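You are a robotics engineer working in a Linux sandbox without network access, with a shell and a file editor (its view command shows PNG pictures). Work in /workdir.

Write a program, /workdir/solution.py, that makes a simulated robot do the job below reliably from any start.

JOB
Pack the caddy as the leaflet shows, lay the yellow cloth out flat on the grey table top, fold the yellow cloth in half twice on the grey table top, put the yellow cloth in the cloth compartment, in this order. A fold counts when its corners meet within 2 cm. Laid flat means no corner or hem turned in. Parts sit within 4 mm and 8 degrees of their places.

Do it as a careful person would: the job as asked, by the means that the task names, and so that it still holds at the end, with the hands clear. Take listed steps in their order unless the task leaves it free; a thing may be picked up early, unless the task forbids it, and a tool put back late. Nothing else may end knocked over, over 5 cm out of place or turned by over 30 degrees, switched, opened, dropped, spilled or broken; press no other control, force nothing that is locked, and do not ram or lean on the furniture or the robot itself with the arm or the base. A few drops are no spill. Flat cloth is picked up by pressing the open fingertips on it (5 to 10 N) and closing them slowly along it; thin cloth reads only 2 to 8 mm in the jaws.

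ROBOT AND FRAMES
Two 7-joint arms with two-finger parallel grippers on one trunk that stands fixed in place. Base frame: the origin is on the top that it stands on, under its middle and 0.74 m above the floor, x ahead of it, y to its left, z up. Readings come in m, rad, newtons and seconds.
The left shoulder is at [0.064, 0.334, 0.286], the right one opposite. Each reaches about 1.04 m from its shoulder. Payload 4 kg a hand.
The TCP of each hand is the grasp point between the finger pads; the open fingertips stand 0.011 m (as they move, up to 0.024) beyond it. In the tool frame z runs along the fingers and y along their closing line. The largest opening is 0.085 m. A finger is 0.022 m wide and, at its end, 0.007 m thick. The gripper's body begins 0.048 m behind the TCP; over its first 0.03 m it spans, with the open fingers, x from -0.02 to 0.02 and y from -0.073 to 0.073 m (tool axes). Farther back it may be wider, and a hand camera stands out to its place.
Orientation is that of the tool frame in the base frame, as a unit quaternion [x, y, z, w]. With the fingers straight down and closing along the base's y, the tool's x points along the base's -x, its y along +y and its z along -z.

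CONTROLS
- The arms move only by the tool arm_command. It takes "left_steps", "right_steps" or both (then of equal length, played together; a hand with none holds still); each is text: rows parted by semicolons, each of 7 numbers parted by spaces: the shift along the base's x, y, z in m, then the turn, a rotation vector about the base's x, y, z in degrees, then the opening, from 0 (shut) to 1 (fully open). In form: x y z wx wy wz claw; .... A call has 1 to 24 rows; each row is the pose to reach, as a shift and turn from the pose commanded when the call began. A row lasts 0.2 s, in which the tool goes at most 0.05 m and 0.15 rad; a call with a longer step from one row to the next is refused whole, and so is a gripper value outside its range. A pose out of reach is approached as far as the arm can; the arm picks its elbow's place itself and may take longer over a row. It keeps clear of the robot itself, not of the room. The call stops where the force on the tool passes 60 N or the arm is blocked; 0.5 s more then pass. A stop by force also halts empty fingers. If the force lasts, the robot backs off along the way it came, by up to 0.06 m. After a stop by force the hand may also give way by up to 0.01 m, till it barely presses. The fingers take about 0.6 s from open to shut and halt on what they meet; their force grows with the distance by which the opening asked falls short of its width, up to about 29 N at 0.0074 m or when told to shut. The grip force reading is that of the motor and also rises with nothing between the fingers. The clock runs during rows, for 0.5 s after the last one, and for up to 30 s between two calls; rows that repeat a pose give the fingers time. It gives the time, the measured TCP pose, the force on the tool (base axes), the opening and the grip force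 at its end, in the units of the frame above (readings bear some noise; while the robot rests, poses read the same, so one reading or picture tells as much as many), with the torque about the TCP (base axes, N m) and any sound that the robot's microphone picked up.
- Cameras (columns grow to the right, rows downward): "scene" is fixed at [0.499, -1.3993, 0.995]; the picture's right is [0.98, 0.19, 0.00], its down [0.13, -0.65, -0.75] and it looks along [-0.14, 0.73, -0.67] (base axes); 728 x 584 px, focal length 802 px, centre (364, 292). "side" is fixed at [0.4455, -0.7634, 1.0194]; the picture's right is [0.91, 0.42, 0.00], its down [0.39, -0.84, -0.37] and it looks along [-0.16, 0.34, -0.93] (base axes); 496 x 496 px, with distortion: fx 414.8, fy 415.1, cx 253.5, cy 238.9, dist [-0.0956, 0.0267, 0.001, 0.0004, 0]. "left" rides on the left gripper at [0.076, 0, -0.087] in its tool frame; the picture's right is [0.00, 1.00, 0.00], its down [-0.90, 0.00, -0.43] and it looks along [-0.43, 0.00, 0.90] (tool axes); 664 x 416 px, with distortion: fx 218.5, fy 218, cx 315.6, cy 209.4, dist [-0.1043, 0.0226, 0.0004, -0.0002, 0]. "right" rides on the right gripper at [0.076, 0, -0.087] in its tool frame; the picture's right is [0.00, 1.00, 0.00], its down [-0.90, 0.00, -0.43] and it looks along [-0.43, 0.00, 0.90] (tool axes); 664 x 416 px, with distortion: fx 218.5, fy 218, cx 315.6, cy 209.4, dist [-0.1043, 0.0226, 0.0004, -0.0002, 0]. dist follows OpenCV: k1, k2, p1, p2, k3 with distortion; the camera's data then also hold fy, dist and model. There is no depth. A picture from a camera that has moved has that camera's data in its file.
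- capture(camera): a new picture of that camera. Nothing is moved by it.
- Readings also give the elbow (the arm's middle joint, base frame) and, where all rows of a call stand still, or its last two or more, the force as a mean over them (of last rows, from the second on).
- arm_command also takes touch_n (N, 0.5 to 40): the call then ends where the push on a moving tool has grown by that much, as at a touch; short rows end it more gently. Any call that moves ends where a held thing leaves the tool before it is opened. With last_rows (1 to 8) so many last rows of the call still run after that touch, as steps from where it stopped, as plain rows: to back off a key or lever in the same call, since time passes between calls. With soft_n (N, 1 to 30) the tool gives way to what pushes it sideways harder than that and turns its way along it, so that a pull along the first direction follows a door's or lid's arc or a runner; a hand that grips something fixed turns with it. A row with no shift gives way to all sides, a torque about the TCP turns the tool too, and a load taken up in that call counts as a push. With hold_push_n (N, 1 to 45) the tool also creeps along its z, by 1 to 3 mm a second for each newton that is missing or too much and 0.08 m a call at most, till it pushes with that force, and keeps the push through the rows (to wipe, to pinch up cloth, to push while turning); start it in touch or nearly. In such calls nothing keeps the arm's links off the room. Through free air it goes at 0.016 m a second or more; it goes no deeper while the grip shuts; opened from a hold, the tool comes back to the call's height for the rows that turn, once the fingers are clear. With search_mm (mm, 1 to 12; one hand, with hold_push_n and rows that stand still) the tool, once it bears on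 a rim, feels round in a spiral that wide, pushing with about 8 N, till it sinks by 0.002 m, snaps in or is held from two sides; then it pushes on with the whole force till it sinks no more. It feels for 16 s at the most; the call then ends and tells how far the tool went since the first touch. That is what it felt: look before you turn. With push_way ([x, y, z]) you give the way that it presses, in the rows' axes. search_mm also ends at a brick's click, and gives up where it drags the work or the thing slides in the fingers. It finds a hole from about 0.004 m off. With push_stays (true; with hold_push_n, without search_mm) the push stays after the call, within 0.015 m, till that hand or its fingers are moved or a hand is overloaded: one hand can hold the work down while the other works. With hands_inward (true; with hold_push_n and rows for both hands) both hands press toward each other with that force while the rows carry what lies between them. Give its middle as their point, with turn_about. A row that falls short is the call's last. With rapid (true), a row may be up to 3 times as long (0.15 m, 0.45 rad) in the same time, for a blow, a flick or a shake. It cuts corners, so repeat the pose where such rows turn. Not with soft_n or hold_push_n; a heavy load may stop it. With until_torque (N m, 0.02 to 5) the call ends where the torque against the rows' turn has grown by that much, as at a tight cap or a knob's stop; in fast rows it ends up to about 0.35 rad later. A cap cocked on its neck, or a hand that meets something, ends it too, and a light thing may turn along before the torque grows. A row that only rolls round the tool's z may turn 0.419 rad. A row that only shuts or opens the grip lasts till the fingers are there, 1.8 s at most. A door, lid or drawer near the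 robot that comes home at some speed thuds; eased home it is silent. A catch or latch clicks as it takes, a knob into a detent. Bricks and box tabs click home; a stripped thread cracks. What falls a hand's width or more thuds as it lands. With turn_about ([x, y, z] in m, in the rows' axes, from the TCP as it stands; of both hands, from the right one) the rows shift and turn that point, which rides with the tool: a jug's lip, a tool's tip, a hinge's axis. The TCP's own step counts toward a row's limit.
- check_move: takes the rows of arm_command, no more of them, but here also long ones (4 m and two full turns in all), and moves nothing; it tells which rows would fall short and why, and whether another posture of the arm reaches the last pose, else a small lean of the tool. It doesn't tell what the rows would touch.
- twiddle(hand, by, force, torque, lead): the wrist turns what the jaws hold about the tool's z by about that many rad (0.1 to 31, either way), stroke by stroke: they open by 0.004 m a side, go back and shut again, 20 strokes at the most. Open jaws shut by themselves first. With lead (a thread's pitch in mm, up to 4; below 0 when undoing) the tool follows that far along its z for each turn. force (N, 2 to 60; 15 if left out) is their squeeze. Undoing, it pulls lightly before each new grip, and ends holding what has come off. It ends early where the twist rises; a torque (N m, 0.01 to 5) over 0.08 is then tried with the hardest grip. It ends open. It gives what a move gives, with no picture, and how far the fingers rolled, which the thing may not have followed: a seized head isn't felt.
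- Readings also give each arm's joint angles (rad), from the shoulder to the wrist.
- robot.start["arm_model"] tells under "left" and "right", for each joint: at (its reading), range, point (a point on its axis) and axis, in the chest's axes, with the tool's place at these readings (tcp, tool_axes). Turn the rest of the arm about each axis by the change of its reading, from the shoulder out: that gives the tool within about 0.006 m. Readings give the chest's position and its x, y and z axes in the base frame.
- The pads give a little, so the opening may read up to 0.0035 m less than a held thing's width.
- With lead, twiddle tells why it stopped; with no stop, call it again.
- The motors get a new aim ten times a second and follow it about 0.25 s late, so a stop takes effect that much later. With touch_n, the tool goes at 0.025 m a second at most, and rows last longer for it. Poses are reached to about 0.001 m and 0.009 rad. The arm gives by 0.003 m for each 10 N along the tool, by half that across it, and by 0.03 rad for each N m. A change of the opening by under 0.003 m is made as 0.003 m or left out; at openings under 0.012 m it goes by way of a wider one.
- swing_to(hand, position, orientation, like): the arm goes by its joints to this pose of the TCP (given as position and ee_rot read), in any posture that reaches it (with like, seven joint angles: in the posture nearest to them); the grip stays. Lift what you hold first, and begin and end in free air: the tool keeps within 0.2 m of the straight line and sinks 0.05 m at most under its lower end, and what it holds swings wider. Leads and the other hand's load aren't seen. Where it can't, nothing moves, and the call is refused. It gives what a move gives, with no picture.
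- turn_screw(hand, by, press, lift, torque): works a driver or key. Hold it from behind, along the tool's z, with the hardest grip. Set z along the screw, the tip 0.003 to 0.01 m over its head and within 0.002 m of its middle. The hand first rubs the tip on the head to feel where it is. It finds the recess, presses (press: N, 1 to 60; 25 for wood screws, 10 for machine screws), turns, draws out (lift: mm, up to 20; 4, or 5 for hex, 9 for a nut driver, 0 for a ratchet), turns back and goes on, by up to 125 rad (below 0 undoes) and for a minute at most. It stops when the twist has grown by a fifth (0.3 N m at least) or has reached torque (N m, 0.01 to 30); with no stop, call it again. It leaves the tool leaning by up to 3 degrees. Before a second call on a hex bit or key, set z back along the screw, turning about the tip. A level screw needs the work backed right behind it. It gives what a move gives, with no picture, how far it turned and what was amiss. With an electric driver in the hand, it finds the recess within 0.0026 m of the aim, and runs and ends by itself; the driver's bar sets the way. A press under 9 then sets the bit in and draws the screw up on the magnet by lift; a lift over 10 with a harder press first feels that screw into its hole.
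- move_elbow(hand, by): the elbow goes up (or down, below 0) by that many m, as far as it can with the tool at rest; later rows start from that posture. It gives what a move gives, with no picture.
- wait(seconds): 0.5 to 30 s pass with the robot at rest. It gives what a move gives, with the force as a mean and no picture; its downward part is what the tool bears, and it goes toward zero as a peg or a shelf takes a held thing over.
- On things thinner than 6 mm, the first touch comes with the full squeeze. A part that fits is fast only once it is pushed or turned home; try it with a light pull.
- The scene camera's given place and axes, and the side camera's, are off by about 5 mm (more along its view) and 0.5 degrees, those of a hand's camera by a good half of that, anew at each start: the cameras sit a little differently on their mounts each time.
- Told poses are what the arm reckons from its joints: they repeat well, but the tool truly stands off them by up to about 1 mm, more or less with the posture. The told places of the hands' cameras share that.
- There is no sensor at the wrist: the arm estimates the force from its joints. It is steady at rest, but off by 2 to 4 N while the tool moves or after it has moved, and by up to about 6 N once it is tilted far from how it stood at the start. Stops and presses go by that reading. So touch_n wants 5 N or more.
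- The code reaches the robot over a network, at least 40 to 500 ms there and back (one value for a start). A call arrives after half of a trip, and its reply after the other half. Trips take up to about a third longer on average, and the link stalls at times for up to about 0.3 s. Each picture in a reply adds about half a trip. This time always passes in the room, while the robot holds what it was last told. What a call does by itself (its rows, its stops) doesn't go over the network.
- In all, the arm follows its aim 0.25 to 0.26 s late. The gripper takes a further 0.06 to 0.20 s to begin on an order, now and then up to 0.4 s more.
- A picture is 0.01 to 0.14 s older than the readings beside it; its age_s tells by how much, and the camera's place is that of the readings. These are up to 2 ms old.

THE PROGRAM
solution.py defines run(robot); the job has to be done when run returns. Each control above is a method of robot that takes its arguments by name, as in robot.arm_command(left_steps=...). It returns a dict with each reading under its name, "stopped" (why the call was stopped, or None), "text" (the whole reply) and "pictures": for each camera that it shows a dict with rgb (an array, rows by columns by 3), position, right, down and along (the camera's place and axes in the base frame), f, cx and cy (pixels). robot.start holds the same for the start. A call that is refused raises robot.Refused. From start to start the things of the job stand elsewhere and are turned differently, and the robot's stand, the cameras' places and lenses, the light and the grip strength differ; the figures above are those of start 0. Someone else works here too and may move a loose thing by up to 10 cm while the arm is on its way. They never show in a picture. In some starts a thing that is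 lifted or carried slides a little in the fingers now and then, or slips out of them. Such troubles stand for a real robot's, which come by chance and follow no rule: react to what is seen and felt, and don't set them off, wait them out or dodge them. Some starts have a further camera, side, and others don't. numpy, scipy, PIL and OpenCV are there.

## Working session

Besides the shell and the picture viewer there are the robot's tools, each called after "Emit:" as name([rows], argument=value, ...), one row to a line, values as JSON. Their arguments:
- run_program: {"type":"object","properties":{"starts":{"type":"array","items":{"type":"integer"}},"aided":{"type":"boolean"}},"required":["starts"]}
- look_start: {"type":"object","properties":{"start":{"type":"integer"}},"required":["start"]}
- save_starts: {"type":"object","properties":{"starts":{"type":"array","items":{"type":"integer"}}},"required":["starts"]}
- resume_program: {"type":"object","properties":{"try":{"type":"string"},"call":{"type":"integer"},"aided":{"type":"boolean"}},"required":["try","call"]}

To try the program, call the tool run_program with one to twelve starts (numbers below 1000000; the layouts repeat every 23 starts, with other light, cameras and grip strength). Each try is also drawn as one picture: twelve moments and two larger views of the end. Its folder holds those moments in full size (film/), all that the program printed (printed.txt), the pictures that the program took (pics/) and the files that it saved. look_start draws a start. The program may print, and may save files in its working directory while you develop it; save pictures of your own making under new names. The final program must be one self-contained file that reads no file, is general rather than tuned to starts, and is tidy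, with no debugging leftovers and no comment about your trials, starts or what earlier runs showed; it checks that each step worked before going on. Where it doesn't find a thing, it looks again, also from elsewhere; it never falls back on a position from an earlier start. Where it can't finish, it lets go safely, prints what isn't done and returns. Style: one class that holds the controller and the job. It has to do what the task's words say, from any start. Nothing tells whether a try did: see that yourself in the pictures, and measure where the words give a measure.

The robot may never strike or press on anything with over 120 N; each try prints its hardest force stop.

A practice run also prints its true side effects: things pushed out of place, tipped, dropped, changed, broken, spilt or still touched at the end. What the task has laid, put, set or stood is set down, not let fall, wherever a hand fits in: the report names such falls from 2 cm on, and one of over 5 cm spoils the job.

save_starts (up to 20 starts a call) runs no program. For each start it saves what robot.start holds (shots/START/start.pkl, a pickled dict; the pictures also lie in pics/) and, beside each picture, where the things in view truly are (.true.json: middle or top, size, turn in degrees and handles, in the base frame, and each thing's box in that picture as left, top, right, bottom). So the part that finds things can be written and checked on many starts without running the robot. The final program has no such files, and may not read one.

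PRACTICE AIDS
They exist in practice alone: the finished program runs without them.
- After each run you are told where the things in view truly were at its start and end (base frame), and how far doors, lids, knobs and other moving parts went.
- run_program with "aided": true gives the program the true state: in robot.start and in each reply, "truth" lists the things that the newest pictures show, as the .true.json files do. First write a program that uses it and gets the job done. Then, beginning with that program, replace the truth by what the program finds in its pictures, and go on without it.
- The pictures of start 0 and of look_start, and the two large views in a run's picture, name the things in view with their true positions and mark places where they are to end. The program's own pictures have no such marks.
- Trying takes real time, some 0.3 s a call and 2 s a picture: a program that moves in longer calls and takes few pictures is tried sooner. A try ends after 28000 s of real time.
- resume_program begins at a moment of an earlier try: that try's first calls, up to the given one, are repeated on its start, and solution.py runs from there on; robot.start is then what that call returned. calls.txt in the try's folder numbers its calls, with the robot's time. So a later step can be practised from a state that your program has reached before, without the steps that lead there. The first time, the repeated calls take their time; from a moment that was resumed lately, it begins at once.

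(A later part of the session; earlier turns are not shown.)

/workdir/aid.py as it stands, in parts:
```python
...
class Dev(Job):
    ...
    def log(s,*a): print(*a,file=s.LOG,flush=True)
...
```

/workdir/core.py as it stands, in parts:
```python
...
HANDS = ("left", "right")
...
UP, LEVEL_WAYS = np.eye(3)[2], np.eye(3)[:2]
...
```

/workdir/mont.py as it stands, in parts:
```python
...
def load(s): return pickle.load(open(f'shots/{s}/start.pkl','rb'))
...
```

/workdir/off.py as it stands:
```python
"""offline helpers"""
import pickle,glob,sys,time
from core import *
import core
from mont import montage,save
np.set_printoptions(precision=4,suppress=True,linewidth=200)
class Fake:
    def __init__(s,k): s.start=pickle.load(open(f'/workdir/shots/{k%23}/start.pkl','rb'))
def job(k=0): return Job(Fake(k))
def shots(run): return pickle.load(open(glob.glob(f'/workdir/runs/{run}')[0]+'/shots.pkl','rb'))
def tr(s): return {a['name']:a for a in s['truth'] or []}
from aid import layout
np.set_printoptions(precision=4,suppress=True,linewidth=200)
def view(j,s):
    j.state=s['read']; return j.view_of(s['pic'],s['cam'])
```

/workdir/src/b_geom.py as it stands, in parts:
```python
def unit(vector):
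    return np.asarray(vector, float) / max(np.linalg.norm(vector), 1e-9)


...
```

View /workdir/v/a.png

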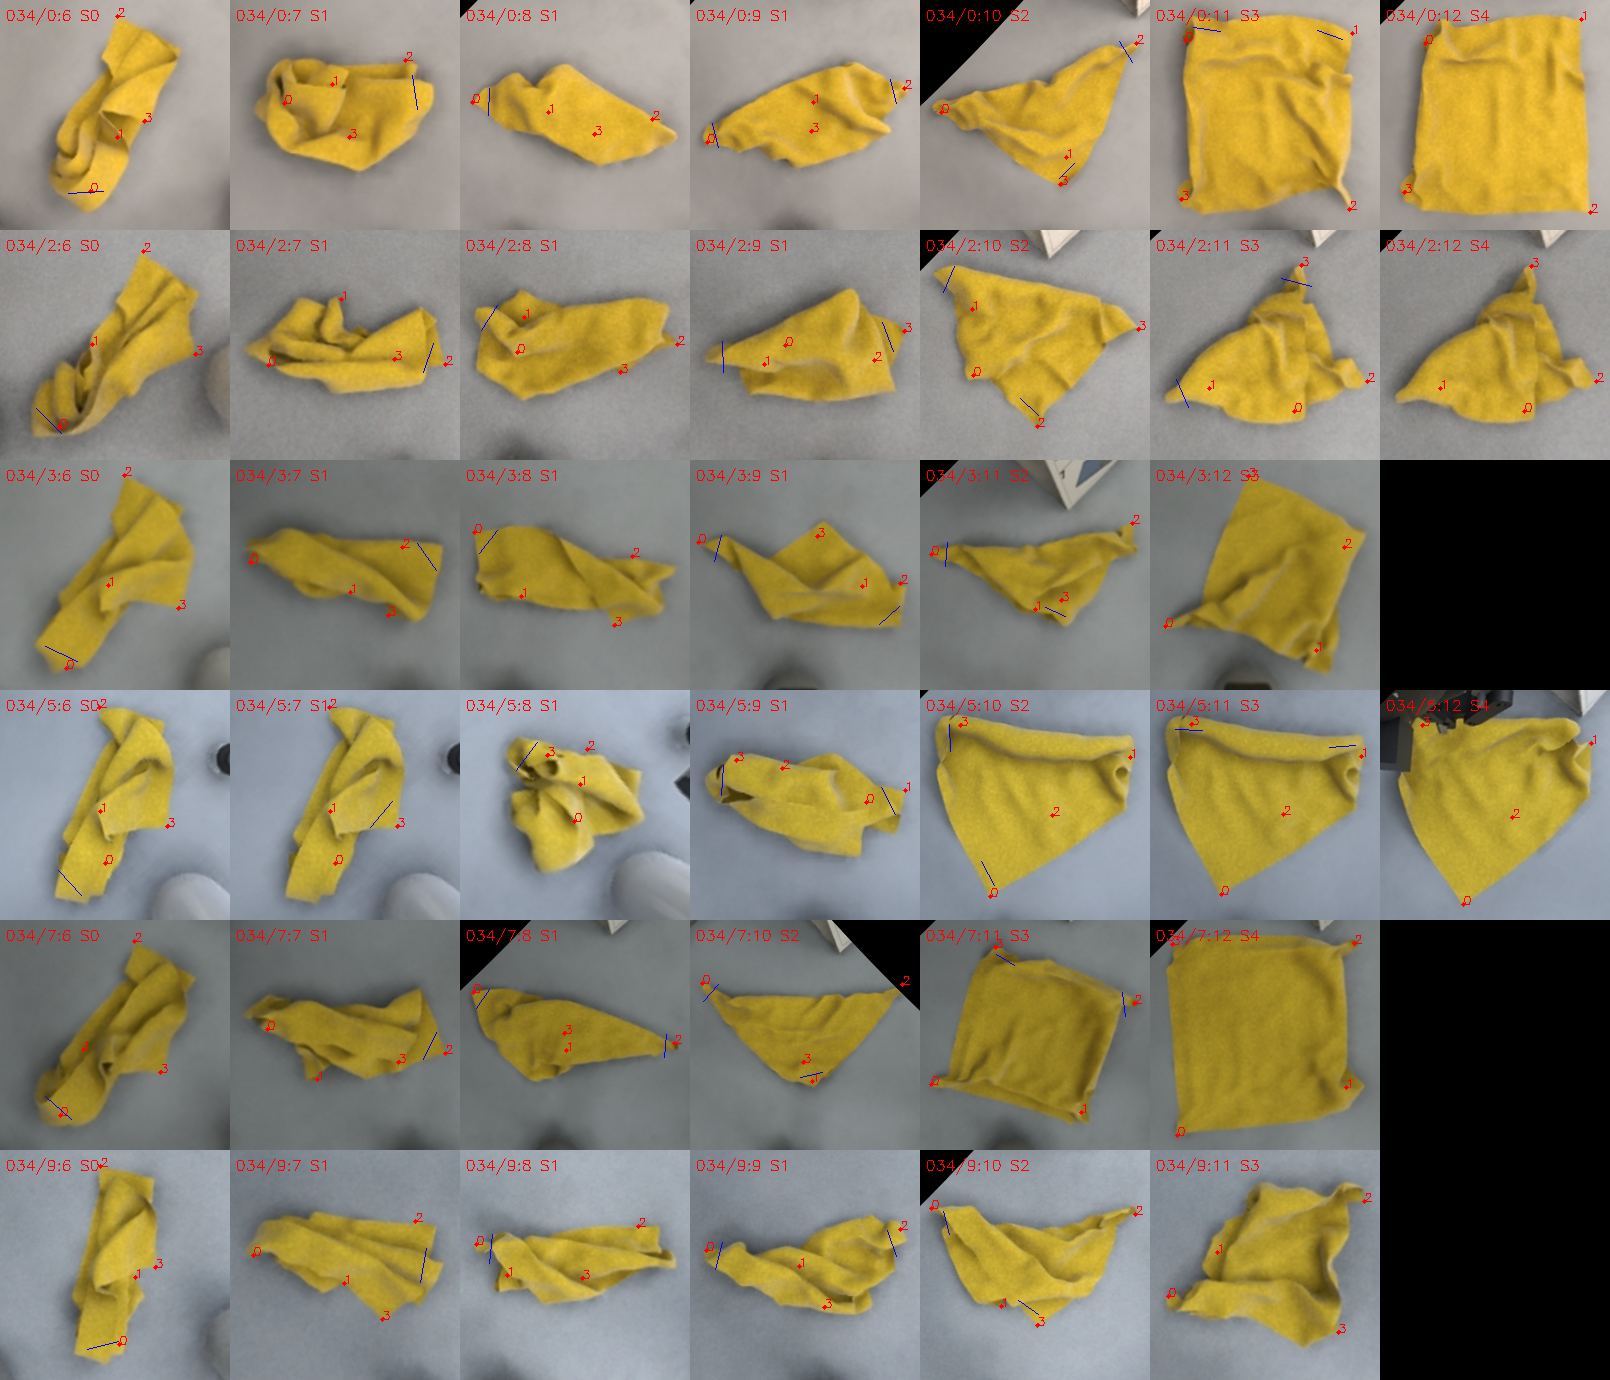

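```bash
cd /workdir && grep -n -A14 "cap 6 right S0" runs/034_start5/log.txt | cut -c1-230; echo; grep -A14 "cap 10 right S2" runs/034_start5/log.txt | cut -c1-230; echo;  grep -A12 "cap 11 right S3" runs/034_start2/log.txt | cut -c1-230; echo; grep -A24 "cap 11 right S3" runs/034_start7/log.txt | cut -c1-230
```

```text
20:[18] cap 6 right S0 ([[0.115, -0.227, 0.001], [0.176, -0.221, 0.001], [0.299, -0.22, 0.001], [0.159, -0.3, 0.001]], 0.23)
21-[19] t=40 rt=5 r n=13 p=[0.3462, -0.3725, 0.3592] F=[0.4, 0.0, -1.6] w=0.0851 g=0.1 q=[-2.0, -0.5, -1.2, 1.7, -0.4, 1.6, -0.2] 
22-[20] t=45 rt=8 l n=13 p=[0.1254, -0.164, 0.1314] F=[0.2, 1.6, 1.6] w=0.0399 g=0.0 q=[1.0, 0.8, -0.8, 1.6, 0.6, 1.1, -1.1] 
23-[21] t=46 rt=3 l n=3 p=[0.1254, -0.1641, 0.1314] F=[0.2, 1.4, 1.7] w=0.0403 g=0.0 q=[1.0, 0.8, -0.8, 1.6, 0.6, 1.1, -1.1] 
24-[22] t=47 rt=1 l n=3 p=[0.1254, -0.1641, 0.1314] F=[0.2, 1.3, 1.7] w=0.0403 g=0.1 q=[1.0, 0.8, -0.8, 1.6, 0.6, 1.1, -1.1] 
25-[23] t=48 rt=1 l n=1 p=[0.1254, -0.1641, 0.1314] F=[0.2, 1.3, 1.6] w=0.0403 g=0.0 q=[1.0, 0.8, -0.8, 1.6, 0.6, 1.1, -1.1] 
26-[24] t=51 rt=4 l n=11 p=[0.2671, 0.0005, 0.2521] F=[-1.1, 0.1, 1.4] w=0.0403 g=0.1 q=[0.2, 0.5, -1.1, 1.7, 0.5, 1.2, -0.3] stopped in row 8 (left hand): the arm was blocked; the commanded pose is now the measured one
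27-[25] t=54 rt=5 r n=13 p=[0.1682, -0.2424, 0.3396] F=[1.8, -1.6, -1.8] w=0.0851 g=0.0 q=[-0.7, -0.6, -0.5, 2.0, -0.3, 1.7, 1.0] 
28-[26] cap 7 right S1 ([[0.115, -0.227, 0.001], [0.176, -0.221, 0.001], [0.299, -0.22, 0.001], [0.159, -0.3, 0.001]], 0.23)
29-[27] t=58 rt=5 r n=13 p=[0.3466, -0.3741, 0.3598] F=[-0.2, 0.8, -0.2] w=0.0851 g=0.0 q=[-2.0, -0.5, -1.2, 1.7, -0.4, 1.6, -0.2] 
30-[28] t=61 rt=6 l n=15 p=[0.1766, -0.2771, 0.1136] F=[-1.3, 1.0, 2.6] w=0.0403 g=0.1 q=[1.0, 0.9, -0.4, 1.3, 0.1, 0.8, -2.2] 
31-[29] t=63 rt=4 l n=4 p=[0.1771, -0.2765, 0.0287] F=[-1.0, -1.7, 2.5] w=0.0403 g=0.1 q=[1.0, 1.0, -0.4, 1.4, 0.1, 0.7, -2.2] 
32-[30] t=64 rt=6 l n=2 p=[0.1765, -0.2776, 0.0257] F=[-1.6, 1.4, -0.8] w=0.0403 g=0.1 q=[1.0, 1.0, -0.4, 1.4, 0.1, 0.7, -2.2] 
33-[31] t=68 rt=22 l n=9 p=[0.1757, -0.28, 0.027] F=[-0.4, 1.8, 7.4] w=0.002 g=30.3 q=[1.0, 1.0, -0.4, 1.4, 0.1, 0.7, -2.2] 
34-[32] t=69 rt=5 l n=2 p=[0.1757, -0.2786, 0.0273] F=[0.2, 0.7, 2.8] w=0.002 g=31.1 q=[1.0, 1.0, -0.4, 1.4, 0.1, 0.7, -2.2] 

[74] cap 10 right S2 ([[0.102, 0.028, 0.001], [0.287, -0.16, 0.002], [0.21, -0.056, 0.001], [0.33, 0.068, 0.008]], 0.52)
[75] t=173 rt=3 l n=10 p=[0.3174, 0.1015, 0.1769] F=[-0.7, -1.4, 2.1] w=0.0363 g=0.3 q=[0.0, 0.4, -1.0, 2.0, 0.4, 0.9, 0.3] stopped in row 10 (left hand): the arm was blocked (upper arm on something outside); the commanded p
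[75] t=173 rt=3 r n=10 p=[0.1482, 0.01, 0.1641] F=[2.1, -1.3, -1.9] w=0.0356 g=0.1 q=[2.1, 0.4, 1.3, 2.2, -0.8, 0.9, 1.5] stopped in row 10 (left hand): the arm was blocked (upper arm on something outside); the commanded p
[76] t=175 rt=2 l n=3 p=[0.3179, 0.102, 0.1762] F=[-2.8, 0.3, 0.9] w=0.0403 g=0.0 q=[0.0, 0.4, -1.0, 2.0, 0.4, 0.9, 0.3] 
[76] t=175 rt=2 r n=3 p=[0.1487, 0.01, 0.1639] F=[1.5, -1.6, -1.5] w=0.0396 g=0.2 q=[2.1, 0.4, 1.3, 2.2, -0.8, 0.9, 1.5] 
[77] t=176 rt=1 l n=3 p=[0.3171, 0.1023, 0.2955] F=[-0.3, 0.4, 0.6] w=0.0403 g=0.0 q=[-0.2, 0.2, -1.1, 1.8, 0.2, 1.3, 0.6] 
[77] t=176 rt=1 r n=3 p=[0.1492, 0.0098, 0.2843] F=[1.7, -1.4, -1.7] w=0.0399 g=0.0 q=[2.6, 0.3, 1.7, 2.0, -0.5, 1.2, 1.1] 
[78] t=177 rt=1 l n=2 p=[0.2996, 0.1664, 0.3601] F=[0.1, -1.2, 1.1] w=0.0403 g=0.0 q=[-0.5, -0.1, -1.0, 1.7, -0.1, 1.5, 1.0] 
[79] t=180 rt=2 r n=8 p=[0.2412, -0.026, 0.3405] F=[-0.4, -0.2, -3.5] w=0.0851 g=0.0 q=[2.2, 0.5, 1.8, 1.7, -0.5, 1.6, 0.4] 
[80] cap 11 right S3 ([[0.102, 0.028, 0.001], [0.287, -0.16, 0.002], [0.21, -0.056, 0.001], [0.33, 0.068, 0.008]], 0.52)
[81] t=184 rt=7 l n=18 p=[0.322, 0.0716, 0.113] F=[-1.0, 0.3, 0.5] w=0.0376 g=0.0 q=[0.3, 0.5, -0.6, 2.0, 0.4, 0.7, -1.2] 
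[81] t=184 rt=7 r n=18 p=[0.3003, -0.1342, 0.1123] F=[0.6, -0.2, 0.0] w=0.0356 g=0.0 q=[1.2, 0.4, 0.7, 2.2, -0.4, 0.6, 2.9] 
[82] t=186 rt=5 l n=4 p=[0.3225, 0.0711, 0.0265] F=[-0.3, 1.4, -0.1] w=0.0356 g=0.0 q=[0.5, 0.7, -0.4, 2.1, 0.6, 0.5, -1.3] 
[82] t=186 rt=5 r n=4 p=[0.3002, -0.134, 0.0263] F=[-0.4, -0.9, -0.1] w=0.0356 g=0.5 q=[0.9, 0.6, 0.3, 2.3, -0.5, 0.3, 3.0] 
[83] t=187 rt=3 l n=2 p=[0.3228, 0.0709, 0.0243] F=[-1.6, 1.6, 9.6] w=0.036 g=0.9 q=[0.5, 0.7, -0.4, 2.1, 0.6, 0.5, -1.3] 

[84] cap 11 right S3 ([[0.173, -0.034, 0.001], [0.202, 0.076, 0.001], [0.211, -0.128, 0.001], [0.362, -0.043, 0.004]], 0.32)
[85] t=220 rt=3 l n=14 p=[0.299, 0.1658, 0.3601] F=[0.8, -1.5, 0.3] w=0.04 g=0.0 q=[0.3, -0.0, -0.3, 1.7, -0.0, 1.5, 0.9] 
[85] t=220 rt=3 r n=14 p=[0.2436, -0.0198, 0.3073] F=[-1.4, 0.6, 0.2] w=0.0739 g=0.1 q=[3.1, -0.4, 1.7, 1.7, 0.4, 1.4, -0.9] 
[86] t=223 rt=3 l n=3 p=[0.2991, 0.1658, 0.36] F=[0.8, -1.5, 0.3] w=0.04 g=0.1 q=[0.3, -0.0, -0.3, 1.7, -0.0, 1.5, 0.9] 
[86] t=223 rt=3 r n=3 p=[0.2436, -0.0198, 0.3072] F=[-1.4, 0.5, 0.2] w=0.04 g=0.0 q=[3.1, -0.4, 1.7, 1.7, 0.4, 1.4, -0.9] 
[87] t=224 rt=2 l n=3 p=[0.2987, 0.1661, 0.4795] F=[0.7, -0.6, -0.3] w=0.04 g=0.0 q=[0.3, -0.0, -0.3, 1.3, -0.0, 1.8, 0.9] 
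[87] t=224 rt=2 r n=3 p=[0.2434, -0.0204, 0.4277] F=[0.5, 0.6, -0.8] w=0.04 g=0.1 q=[3.0, -0.3, 1.6, 1.4, 0.3, 1.7, -0.8] 
[88] t=226 rt=2 l n=3 p=[0.3, 0.1664, 0.3598] F=[-0.8, 0.1, 2.0] w=0.04 g=0.1 q=[0.3, -0.0, -0.3, 1.7, -0.0, 1.5, 0.9] 
[89] t=227 rt=1 r n=2 p=[0.2206, -0.0276, 0.3398] F=[0.5, 1.2, 0.1] w=0.0851 g=0.1 q=[3.0, -0.4, 1.5, 1.7, 0.4, 1.5, -0.7] 
[90] cap 12 right S4 ([[0.173, -0.034, 0.001], [0.202, 0.076, 0.001], [0.211, -0.128, 0.001], [0.362, -0.043, 0.004]], 0.32)

[72] cap 11 right S3 ([[0.141, 0.133, 0.008], [0.095, -0.116, 0.001], [0.276, -0.204, 0.013], [0.369, 0.026, 0.026]], 0.74)
[73] t=197 rt=3 l n=7 p=[0.3481, 0.0101, 0.1118] F=[-1.5, -1.0, 0.2] w=0.0371 g=0.0 q=[1.2, 0.6, 0.6, 1.9, -0.4, 0.8, 0.1] 
[73] t=197 rt=3 r n=7 p=[0.2732, -0.1846, 0.1128] F=[-1.5, -1.1, 0.3] w=0.0403 g=0.1 q=[0.5, 0.3, -0.3, 2.3, 0.3, 0.7, 0.6] 
[74] t=199 rt=5 l n=4 p=[0.3484, 0.009, 0.0273] F=[-0.8, -0.6, -0.9] w=0.0346 g=0.1 q=[1.2, 0.7, 0.5, 1.9, -0.5, 0.6, 0.2] 
[74] t=199 rt=5 r n=4 p=[0.2734, -0.1846, 0.028] F=[-0.3, -1.9, 2.4] w=0.0403 g=0.1 q=[0.7, 0.6, -0.1, 2.4, 0.6, 0.3, 0.4] 
[75] t=201 rt=4 l n=2 p=[0.3484, 0.0086, 0.0245] F=[-3.4, 0.6, 10.8] w=0.0349 g=0.8 q=[1.1, 0.7, 0.5, 1.9, -0.5, 0.6, 0.2] 
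[75] t=201 rt=4 r n=2 p=[0.2737, -0.1853, 0.0249] F=[-0.2, -1.4, 2.0] w=0.0403 g=0.1 q=[0.7, 0.6, -0.1, 2.4, 0.6, 0.3, 0.3] 
[76] t=203 rt=8 l n=8 p=[0.34, -0.0061, 0.0257] F=[-0.7, 1.1, 8.1] w=0.0026 g=3.4 q=[1.2, 0.7, 0.5, 1.9, -0.5, 0.6, 0.2] 
[76] t=203 rt=8 r n=8 p=[0.2742, -0.1848, 0.0256] F=[1.3, -1.6, 7.5] w=0.0026 g=17.8 q=[0.7, 0.6, -0.1, 2.4, 0.6, 0.3, 0.3] 
[77] t=205 rt=5 l n=2 p=[0.3386, -0.006, 0.026] F=[-0.6, -1.5, -0.2] w=0.0026 g=2.9 q=[1.2, 0.7, 0.5, 1.9, -0.5, 0.6, 0.2] 
[77] t=205 rt=5 r n=2 p=[0.2732, -0.1858, 0.0274] F=[-0.4, -2.4, 1.4] w=0.0026 g=17.6 q=[0.7, 0.6, -0.1, 2.4, 0.6, 0.3, 0.4] 
[78] t=210 rt=19 l n=19 p=[0.0903, 0.0658, 0.3386] F=[-1.6, -1.4, -0.6] w=0.0019 g=1.8 q=[1.8, -0.1, 0.3, 1.9, 0.0, 1.4, -1.3] 
[78] t=210 rt=19 r n=19 p=[0.0951, -0.1249, 0.3381] F=[-1.6, -0.8, 1.4] w=0.0026 g=18.0 q=[0.3, -0.4, -0.7, 1.9, -0.2, 1.5, 1.1] 
[79] t=215 rt=23 l n=22 p=[0.3763, 0.0654, 0.0265] F=[-1.7, -0.7, -0.6] w=0.0019 g=2.4 q=[1.0, 0.7, 0.4, 2.0, -0.5, 0.6, -0.0] 
[79] t=215 rt=23 r n=22 p=[0.379, -0.126, 0.0265] F=[-0.8, -3.0, 1.9] w=0.0026 g=17.5 q=[0.3, 0.7, -0.4, 2.1, 0.5, 0.5, 1.0] 
[80] t=218 rt=8 l n=8 p=[0.3798, 0.0827, 0.0238] F=[-2.2, -1.7, 3.2] w=0.04 g=0.0 q=[0.9, 0.7, 0.4, 2.0, -0.5, 0.5, 0.0] 
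[80] t=218 rt=8 r n=8 p=[0.3791, -0.1259, 0.0241] F=[0.1, -3.1, 2.7] w=0.0406 g=0.2 q=[0.3, 0.7, -0.4, 2.1, 0.5, 0.5, 1.0] 
[81] t=219 rt=3 l n=3 p=[0.3799, 0.0834, 0.1424] F=[-0.6, -0.6, -0.8] w=0.04 g=0.2 q=[1.0, 0.5, 0.5, 1.9, -0.3, 0.8, -0.2] 
[81] t=219 rt=3 r n=3 p=[0.3787, -0.1255, 0.1437] F=[1.6, -2.7, 0.7] w=0.0406 g=0.0 q=[0.1, 0.5, -0.6, 2.0, 0.3, 0.8, 1.1] 
[82] t=222 rt=3 l n=9 p=[0.2993, 0.1664, 0.3603] F=[-0.4, -0.9, 0.1] w=0.04 g=0.0 q=[1.0, -0.1, 0.4, 1.7, 0.0, 1.5, 0.8] 
[83] t=225 rt=4 r n=10 p=[0.2254, -0.0414, 0.3402] F=[-1.5, -3.1, 2.0] w=0.0851 g=0.0 q=[0.5, 0.1, -0.5, 1.7, 0.0, 1.4, -0.3] 
[84] cap 12 right S4 ([[0.119, 0.109, 0.007], [0.188, -0.133, 0.001], [0.393, -0.145, 0.014], [0.392, 0.115, 0.001]], 0.84)
```

```bash
cd /workdir && for k in 0 2 3 5 7 9; do echo start $k; grep -E "n=2 .*w=0\.00[0-9]* " runs/034_start$k/log.txt | sed -E 's/.* ([lr]) n=2.* w=([0-9.]+) g=([0-9.]+).*/\1:\2:\3/' | tr '\n' ' '; echo; grep -c blocked runs/034_start$k/log.txt; done; grep -h "stopped" runs/0[23]*_start*/log.txt | sed -E 's/.*(stopped.*)/\1/' | sed -E 's/row [0-9]+/row N/' | sort | uniq -c | sort -rn | head -20; python3 - <<'EOF'
import pickle
S=pickle.load(open('/workdir/shots/1/start.pkl','rb'))
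for h in('left','right'):
    m=S['arm_model'][h]
    for k,v in m.items(): print(h,k,v)
EOF
```

```text
start 0
r:0.0032:28.9 l:0.0027:21.3 r:0.0024:19.5 l:0.0024:28.4 r:0.0019:25.8 l:0.0016:14.5 r:0.0019:19.3 l:0.0019:22.4 r:0.0019:24.9 
0
start 2
l:0.0024:28.8 l:0.0015:32.0 r:0.0024:25.7 l:0.002:33.0 r:0.0011:32.8 l:0.002:24.7 r:0.002:32.3 
0
start 3
l:0.002:34.1 l:0.0029:29.1 r:0.002:34.5 l:0.002:33.5 r:0.002:33.7 l:0.002:38.0 r:0.002:27.1 
0
start 5
l:0.002:31.1 r:0.0036:16.6 l:0.0036:29.7 r:0.002:22.6 l:0.0036:44.8 r:0.0023:44.8 
16
start 7
l:0.0051:14.2 l:0.0026:20.4 l:0.0026:21.4 r:0.0026:18.1 l:0.0026:20.9 r:0.0019:15.6 l:0.0026:2.9 r:0.0026:17.6 
0
start 9
l:0.0037:23.3 l:0.0037:31.7 r:0.0025:23.4 l:0.0019:20.6 r:0.0019:32.0 l:0.0037:32.3 r:0.0019:7.2 
0
    159 stopped in row N (right hand): the force on the tool changed by as much as was asked; the commanded
     51 stopped in row N (right hand): the force on the tool changed by as much as was asked; the commanded 
     36 stopped in row N (right hand): it sank and bears again, or is held from two sides; the commanded pos
      7 stopped in row N (right hand): the held thing left the tool; the commanded pose is now the measured 
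      6 stopped in row N (left hand): the arm was blocked (upper arm on something outside); the commanded po
      6 stopped in row N (left hand): the arm was blocked (upper arm on something outside); the commanded p
      4 stopped in row N (left hand): the arm was blocked; the commanded pose is now the measured one
      2 stopped in row N (left hand): the held thing left the tool; the commanded pose is now the measured o
      1 stopped in row N (right hand): the held thing left the tool; the commanded pose is now the measured
left at [0.78522, 0.39776, -0.09303, 1.22348, 0.03386, 1.52001, 2.26718]
left range [[-3.05433, 3.05433], [-2.19911, 2.19911], [-3.05433, 3.05433], [0.03491, 2.53073], [-3.05433, 3.05433], [-2.04204, 2.04204], [-3.05433, 3.05433]]
left point [[0.06, 0.33, -0.1283], [0.0638, 0.3338, 0.0], [0.1259, 0.2807, 0.194], [0.1787, 0.219, 0.3882], [0.3076, 0.0554, 0.3783], [0.3755, -0.0258, 0.3731], [0.3753, -0.0264, 0.2056]]
left axis [[0.0, 0.0, -1.0], [0.707, 0.7072, 0.0], [0.2739, -0.2738, 0.922], [0.7645, 0.6437, -0.036], [0.642, -0.7652, -0.0487], [0.766, 0.6428, -0.0021], [-0.0003, -0.0029, -1.0]]
left slides [False, False, False, False, False, False, False]
left tcp [0.3753, -0.0268, 0.0636]
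left tool_axes [[-1.0, -0.0018, 0.0003], [-0.0018, 1.0, -0.0029], [-0.0003, -0.0029, -1.0]]
right at [0.34505, 0.21084, 0.9238, 1.727, -0.17453, 1.29032, -2.52444]
right range [[-3.05433, 3.05433], [-2.19911, 2.19911], [-3.05433, 3.05433], [0.03491, 2.53073], [-3.05433, 3.05433], [-2.04204, 2.04204], [-3.05433, 3.05433]]
right point [[0.06, -0.33, -0.1283], [0.0618, -0.3351, 0.0], [0.1054, -0.3262, 0.2058], [0.1502, -0.306, 0.4104], [0.317, -0.4165, 0.3517], [0.4001, -0.4753, 0.3224], [0.4002, -0.4752, 0.1549]]
right axis [[0.0, 0.0, 1.0], [-0.3382, 0.9411, 0.0], [-0.1969, -0.0708, -0.9779], [0.5304, 0.8312, -0.1669], [-0.7839, 0.5558, 0.2768], [0.5784, 0.8158, -0.0001], [0.0, 0.0001, 1.0]]
right slides [False, False, False, False, False, False, False]
right tcp [0.4002, -0.4752, 0.0129]
right tool_axes [[-1.0, -0.0004, 0.0], [-0.0004, 1.0, -0.0001], [0.0, -0.0001, -1.0]]
```

View /workdir/runs/034_start5/film.png

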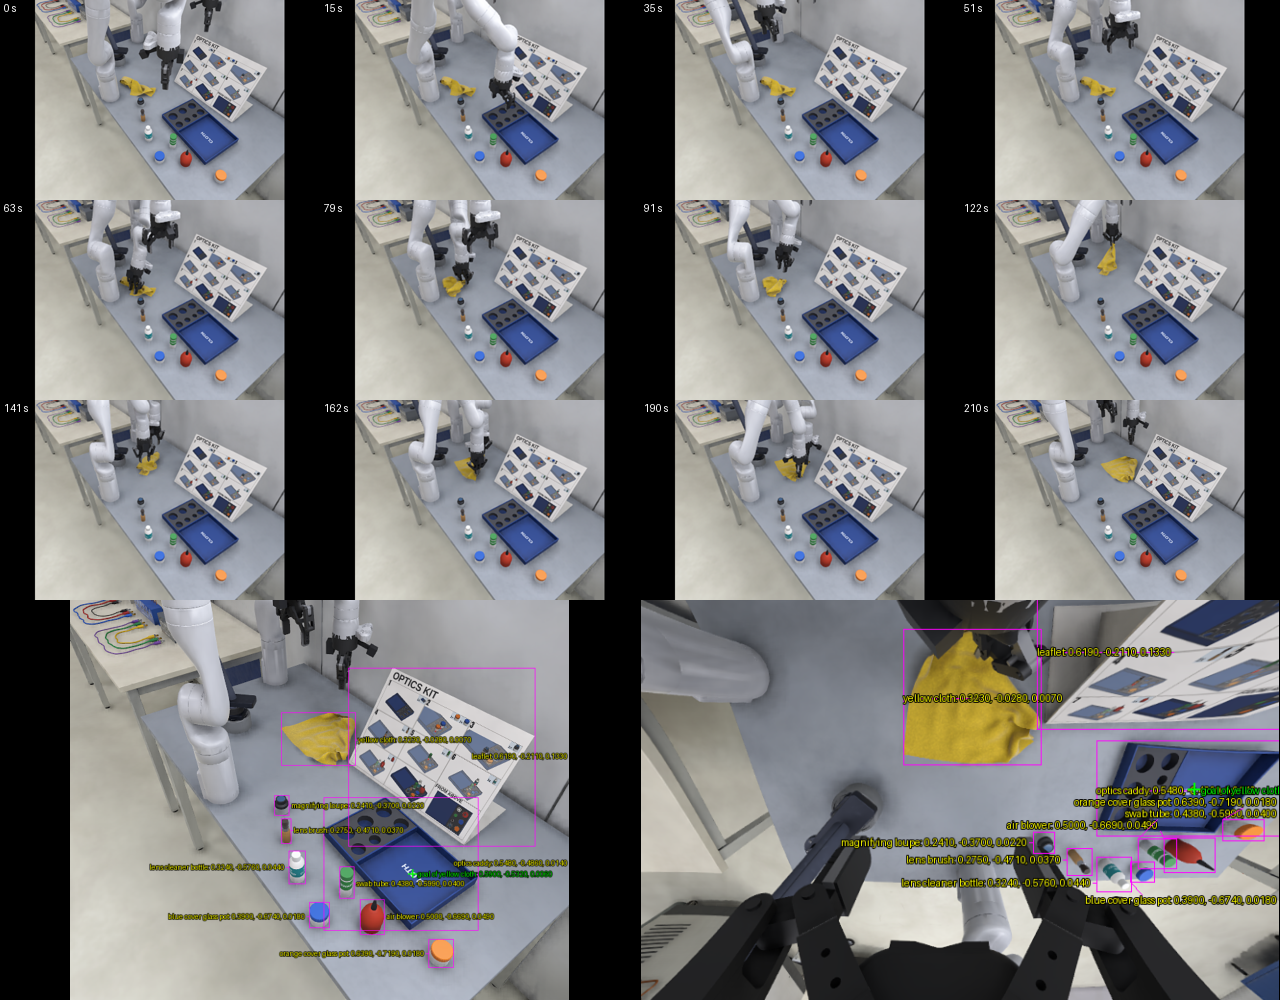

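```bash
cd /workdir && cat > fk.py <<'EOF'
import pickle,re,sys,glob
from off import *
S=pickle.load(open('/workdir/shots/1/start.pkl','rb')); chest=np.array(S['chest position'])
def fk(h,q):
    m=S['arm_model'][h]; P=np.array(m['point']+[m['tcp']]); A=np.array(m['axis']); T=np.array(m['tool_axes'])
    for i in range(7):
        R=Rotation.from_rotvec(A[i]*(q[i]-m['at'][i])); P[i+1:]=P[i]+R.apply(P[i+1:]-P[i]); A[i+1:]=R.apply(A[i+1:]) if i<6 else A[i+1:]
    return P+chest
def swivel(h,P):
    sh=P[1]; w=P[5]; e=P[3]; a=unit(w-sh); up=unit(UP-a*a[2]); side=np.cross(up,a); r=e-sh
    return np.degrees(np.arctan2(r@side,r@up))
if __name__=='__main__':
  for f in sorted(sum([glob.glob(f'runs/{a}/log.txt') for a in sys.argv[2:]],[])):
    h=sys.argv[1]; out=[]
    for l in open(f):
        m=re.search(r'^\[(\d+)\].* ([lr]) n=(\d+) p=(\[.*?\]).*q=(\[.*?\]) ?(.*)',l)
        if m and m[2]==h[0]:
            P=fk(h,eval(m[5])); out.append(f"{swivel(h,P):.0f}/{(P[3,0]+P[3,1])/2**.5*100:.0f}"+('!' if 'block' in m[6] else ''))
    print(f,' '.join(out))
EOF
python3 fk.py left '034_start*'; python3 fk.py right '034_start[25]' '026_start18'; python3 -c "
from fk import *
for h in HANDS: print(fk(h,S[h+'_joint angles']),S[h+'_elbow'])
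"
```

```text
runs/034_start0/log.txt 1/28 2/28 2/28 2/28 2/28 -2/20 -3/17 -3/20 -3/20 -3/20 13/32 -1/25 -4/12 -4/12 -3/15 3/29 3/29 3/29 -1/24 -2/21 -2/21 -2/21 -2/21 -4/31 1/32 1/32 0/30 -0/27 -0/28 1/20 1/16 1/16 1/17 1/17 -3/28 4/23 4/23 0/25 1/28 -4/26 -2/28 -2/28 -2/25 -2/25 -1/30 -3/28 -3/30 -2/30 0/28
runs/034_start2/log.txt 15/36 -1/26 -0/28 13/13 14/12 14/12 14/12 14/12 14/21 6/27 1/23 1/23 2/28 0/28 -2/20 -2/18 -2/18 -2/18 -2/18 13/32 -1/25 -4/12 -4/12 -7/12 -0/28 -1/26 -1/26 6/29 7/25 4/25 4/25 7/25 -0/28 12/36 12/36 12/34 -0/28 15/37 15/38 12/38 12/38 12/38 6/32 8/30 8/30 4/29 -0/28 -0/28 -0/28 -0/28 -0/28
runs/034_start3/log.txt 1/26 2/28 2/28 -3/11 -3/8 -3/6 -3/6 -3/6 -6/15 1/18 0/23 -5/23 -5/23 -2/25 3/29 -4/20 -2/18 -2/18 -2/18 -2/18 13/33 -2/24 -8/9 -8/9 -7/12 3/29 3/29 3/29 -3/25 -2/25 -2/25 -2/25 -2/25 -1/30 1/30 1/30 -1/29 1/28 1/30 1/30 1/30 1/30 1/30 -2/28 17/23 17/23 16/29 -0/28
runs/034_start5/log.txt 4/31 1/28 1/28 33/22 33/22 33/22 33/22 31/39! 19/21 20/21 20/21 20/21 20/21 20/22 20/22 20/22 10/15 10/15 8/17 -0/28 -0/28 -0/28 13/34 11/32 11/30 11/30 11/32 -9/25 23/39! 23/39! 23/39 23/39! 25/39 -9/23 23/39! 23/39 14/35 -9/23 17/37 15/36 15/36 15/36 15/36 -8/27 19/38! 19/38! 19/38! 20/37 23/39!
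runs/034_start7/log.txt 1/28 2/28 2/28 -3/12 -3/12 -3/12 -3/12 -3/12 -5/17 -3/18 -2/23 -5/21 -5/21 -4/25 4/29 -14/13 -9/14 -10/12 -9/14 -9/14 20/37 -8/22 -17/6 -17/6 -18/10 2/28 -3/28 -2/28 -2/28 -2/30 -2/30 -2/30 1/32 1/32 0/30 -0/27 -4/26 -6/25 -6/25 -6/25 -6/25 -8/25 -5/14 -5/14 -4/22 4/29 -19/18 -18/17 -18/20 -18/17 -18/17 3/31 -14/22 -14/25 -14/24 4/29
runs/034_start9/log.txt 1/26 2/28 2/28 -6/11 -7/6 -7/6 -7/6 -7/6 -16/12 -3/18 -2/23 -6/23 -6/23 -3/25 3/29 -2/21 1/18 1/18 1/18 1/18 9/31 -1/25 -4/12 -4/12 1/15 2/28 2/28 2/28 -1/25 -2/23 -2/23 -2/23 -2/23 -3/29 4/32 4/32 5/31 -1/27 3/30 4/30 4/30 1/30 4/30 1/28 3/25 3/25 1/27 1/28
runs/026_start18/log.txt 19/-20 -1/-22 3/-14 0/-19 -11/-15 3/-6 18/2 -5/-9 -30/-17 -30/-17 -6/-20 -6/-20 -6/-20 -6/-20 -6/-20 -6/-20 -6/-20 -5/-12 -5/-12 -5/-11 -5/-11 -4/-13 -12/-20 -11/-20 -11/-20 -12/-20 -12/-20 -12/-20 -12/-22 -12/-12 -13/-11 -13/-11 -13/-11 -12/-12 -12/-26 -12/-26 -12/-26 -11/-25 -11/-27 -11/-27 -12/-26 -4/-14 -1/-11 -1/-11 -1/-11 -1/-12 -1/-20 -1/-20 -1/-17 -1/-20 -1/-20 -1/-20 -1/-20 -14/-13 -16/-15 -16/-15 -16/-15 -16/-15 -14/-15 -21/-13 -21/-13 -21/-13 -22/-13 -22/-13 -17/-13 -22/-13 -14/-11 -16/-12 -16/-12 -16/-12 -14/-13 -2/-19 -2/-19 -2/-19 -4/-18 -4/-18 -4/-18 -2/-19 -16/-7 -12/-7 -12/-7 -13/-6 -13/-6 -14/-11 -2/-18 -2/-18 -2/-18 -4/-16 -1/-16 -1/-16 -2/-18 -6/-3 -6/-4 -6/-3 -6/-3 -6/-4
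runs/034_start2/log.txt 8/-25 0/-20 -3/-17 0/-20 -36/-24 -16/-15 -1/-5 -26/-20 49/-38 0/-20 -26/-4 0/-20 1/-20 -32/6 -29/10 -29/10 -29/11 -29/10 22/-27 -23/-5 -30/7 -30/7 -30/7 17/-5 42/-13 52/-5 47/-1 47/-1 47/-1 47/-1 73/-25 48/9 48/9 48/1 10/-19 45/-11 37/-5 37/-5 37/-5 37/-5 -31/-11 -53/2 -53/2 -55/-4 -32/-8 -31/-7 -31/-7 -28/-11 -34/-9
runs/034_start5/log.txt 7/-14 -2/-22 4/-14 0/-19 -15/-16 -1/-10 11/-4 -11/-11 -33/-20 52/-19 48/-0 52/-22 48/-0 48/-20 41/-2 42/6 42/6 42/6 42/6 55/-26 22/-27 -25/-5 -30/7 -30/7 22/-4 22/-4 22/-4 22/-4 22/-4 53/-16 19/-8 15/1 15/1 15/1 15/1 -18/-21 18/-0! 18/-0! 18/-0 21/-1! 17/-9 55/-19 27/-14! 27/-14 25/-21 45/-15 15/-3 9/5 6/5 9/5 9/5 0/-26 9/5! 9/5! 9/5! 5/-11 0/-18
[[ 0.0601  0.3298  0.1575]
 [ 0.0639  0.3336  0.2858]
 [ 0.126   0.2805  0.4798]
 [ 0.1789  0.2188  0.674 ]
 [ 0.3078  0.0552  0.6641]
 [ 0.3758 -0.026   0.6589]
 [ 0.3755 -0.0267  0.4914]
 [ 0.3754 -0.0272  0.3494]] [0.1788, 0.219, 0.6741]
[[ 0.0601 -0.3302  0.1575]
 [ 0.0619 -0.3353  0.2858]
 [ 0.1055 -0.3263  0.4916]
 [ 0.1503 -0.3061  0.6962]
 [ 0.3172 -0.4163  0.6372]
 [ 0.4004 -0.4749  0.6078]
 [ 0.4004 -0.4747  0.4403]
 [ 0.4003 -0.4746  0.2983]] [0.15, -0.3059, 0.696]
```

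```bash
cd /workdir && cp -r src src_bak_034 && cat src/e_room.py | sed -n 1,60p && grep -n "def room_distance" -A22 src/*.py | head -40; grep -n "def views_round" -A22 src/f_pack.py; cat fake.py
```

```text
    # ---- Leaflet and caddy ----

    def find_leaflet(self, views, near=None):
        """Place the leaflet by the lower and left edges of its face. Tells whether it was seen."""
        along = np.linspace(0.01, 0.4, 14)
        slope = np.linspace(0.01, 0.16, 10)

        def rim(inset):
            spots = np.r_[np.c_[along, np.full(14, inset)], np.c_[np.full(10, inset), slope]]
            rise = np.maximum(spots[:, 1], 0)
            return np.c_[spots[:, 0], spots[:, 1] - rise * (1 - np.sin(LEAFLET_LEAN)),
                         rise * np.cos(LEAFLET_LEAN)]

        spots = np.r_[rim(0.007), rim(-0.007)]
        signs = np.repeat((1, -1), len(spots) // 2) / len(spots)

        def score(frames):
            axes = heading(frames[:, 2]).T[:, None]
            flat = frames[:, None, :2] + spots[:, :1] * axes + spots[:, 1:2] * axes[..., ::-1] * (-1, 1)
            points = np.dstack([flat, np.broadcast_to(spots[:, 2], flat.shape[:2])])
            return sum(self.sample(view, self.evidence(view, "paper"), points) @ signs for view in views)

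        if near is None:
            shifts = np.array(list(itertools.product(np.arange(-0.5, 0.2, 0.008), np.arange(0.06, 0.36, 0.008))))
            corners = placed(np.array([*self.caddy[:2], WALL[0] - np.pi / 2]), shifts)
            frames = [level(corners, WALL[0] - np.pi / 2 + turn) for turn in np.arange(-0.3, 0.31, 0.04)]
            near = np.concatenate(frames)[np.concatenate([score(group) for group in frames]).argmax()]
        frame, value = climb(lambda trial: score(trial[None])[0], near, (0.004, 0.004, 0.02), 2)
        if value > 0.3:
            self.leaflet = frame
        return value > 0.3

    def room_distance(self, points):
        """How far points are from the leaning leaflet and from the wall behind it."""
        edge = heading(self.leaflet[2])
        offset, height = points[..., :2] - self.leaflet[:2], points[..., 2]
        along, back = offset @ edge, offset @ across(edge)
        beyond = np.stack([
            np.maximum(-along, along - LEAFLET_SIZE[0]),
            np.maximum(height * np.sin(LEAFLET_LEAN) - back * np.cos(LEAFLET_LEAN),
                       back - LEAFLET_SIZE[1]),
            height - LEAFLET_SIZE[2]], -1)
        return np.minimum(from_box(beyond), WALL[1] - points[..., :2] @ heading(WALL[0]))

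    def in_caddy(self, points):
        """Points on the table in the caddy's own axes."""
        axis = heading(self.caddy[2])
        return (points - self.caddy[:2]) @ np.c_[axis, across(axis)]

    def seat(self, name, frame=None):
        """Where a part's foot is once it is packed."""
        return level(placed(self.caddy if frame is None else frame, PARTS[name].hole[:2]), CADDY_FLOOR)

    def parts_over_caddy(self, held, frame=None):
        return [*held, *((name, self.seat(name, frame), UP) for name in self.packed)]

    def match_caddy(self, view, held, middle, reach, yaws, cell):
        """The caddy's frame that best fits the blue and the foam in a picture, and the share that fits."""
        half = int(0.21 / cell)
src/e_room.py:34:    def room_distance(self, points):
src/e_room.py-35-        """How far points are from the leaning leaflet and from the wall behind it."""
src/e_room.py-36-        edge = heading(self.leaflet[2])
src/e_room.py-37-        offset, height = points[..., :2] - self.leaflet[:2], points[..., 2]
src/e_room.py-38-        along, back = offset @ edge, offset @ across(edge)
src/e_room.py-39-        beyond = np.stack([
src/e_room.py-40-            np.maximum(-along, along - LEAFLET_SIZE[0]),
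src/e_room.py-41-            np.maximum(height * np.sin(LEAFLET_LEAN) - back * np.cos(LEAFLET_LEAN),
src/e_room.py-42-                       back - LEAFLET_SIZE[1]),
src/e_room.py-43-            height - LEAFLET_SIZE[2]], -1)
src/e_room.py-44-        return np.minimum(from_box(beyond), WALL[1] - points[..., :2] @ heading(WALL[0]))
src/e_room.py-45-
src/e_room.py-46-    def in_caddy(self, points):
src/e_room.py-47-        """Points on the table in the caddy's own axes."""
src/e_room.py-48-        axis = heading(self.caddy[2])
src/e_room.py-49-        return (points - self.caddy[:2]) @ np.c_[axis, across(axis)]
src/e_room.py-50-
src/e_room.py-51-    def seat(self, name, frame=None):
src/e_room.py-52-        """Where a part's foot is once it is packed."""
src/e_room.py-53-        return level(placed(self.caddy if frame is None else frame, PARTS[name].hole[:2]), CADDY_FLOOR)
src/e_room.py-54-
src/e_room.py-55-    def parts_over_caddy(self, held, frame=None):
src/e_room.py-56-        return [*held, *((name, self.seat(name, frame), UP) for name in self.packed)]
12:    def views_round(self, spot, height):
13-        """Pictures of a spot from one side after another."""
14-        for turn in (225, 135, 45, 315, 180, 90):
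15-            poses = [self.viewpoint("right", spot, height + lift, np.radians(turn)) for lift in (0, 0.03, 0.06, 0.1)]
16-            pose = next((pose for pose in poses if self.slack("right", pose)[0] > 0.02), None)
17-            if pose is not None and self.travel({"right": pose}):
18-                yield self.look()
19-
20-    def survey(self):
21-        """Find the caddy, the leaflet and the parts, and learn how the right camera sits."""
22-        self.rise(HANDS, LOOK_HEIGHT)
23-        self.travel({hand: self.home(hand) for hand in HANDS})
24-        views = []
25-        for view in self.lookouts():
26-            views.append(view)
27-            if self.caddy is None:
28-                self.caddy = self.find_caddy(view)
29-            if self.caddy is not None and len(views) > 1 and self.find_leaflet(views):
30-                break
31-        else:
32-            raise Unfinished("the caddy and the leaflet were not found")
33-        for view in views[::-1]:
34-            self.note_parts(view)
"""dry run of see_cloth / planning on a stored picture"""
from off import *
from aid import true_room
def outline_of(j,s,spot):
    v=view(j,s); j.rise=lambda *a:1; j.travel=lambda *a:1; j.views_round=lambda *a:iter([v]); j.cloth=np.array([spot]); return j.see_cloth()
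if __name__=='__main__':
    j=job(1); true_room(j,layout(1)); S=shots('031_start1'); o=outline_of(j,S[-1],(.28,.02)); print(area_of(o),middle_of(o))
    for k in corners_of(o): print(k)
    K=corners_of(o); t=time.time(); p=j.plan_hang(K[0],middle_of(o)); print(time.time()-t,p['margin'],p['place'],p['forward'])
    sq=evenly(np.array([(.1,-.14),(.385,-.14),(.385,.145),(.1,.145)]),.002); K=corners_of(sq); print([k.point for k in K]); t=time.time()
    p=j.plan_edge((K[0],K[-1]),middle_of(sq)); print(time.time()-t,p and (p['margin'],p['place'],p['forward']))
    tri=evenly(np.array([(.2,-.2),(.28,0),(.2,.2),(.15,0)]),.002); K=corners_of(tri); print([k.point for k in K]); t=time.time()
    p=j.plan_diagonal((K[0],K[-1]),middle_of(tri)); print(time.time()-t,p and (p['margin'],p['place'],p['forward']))
```

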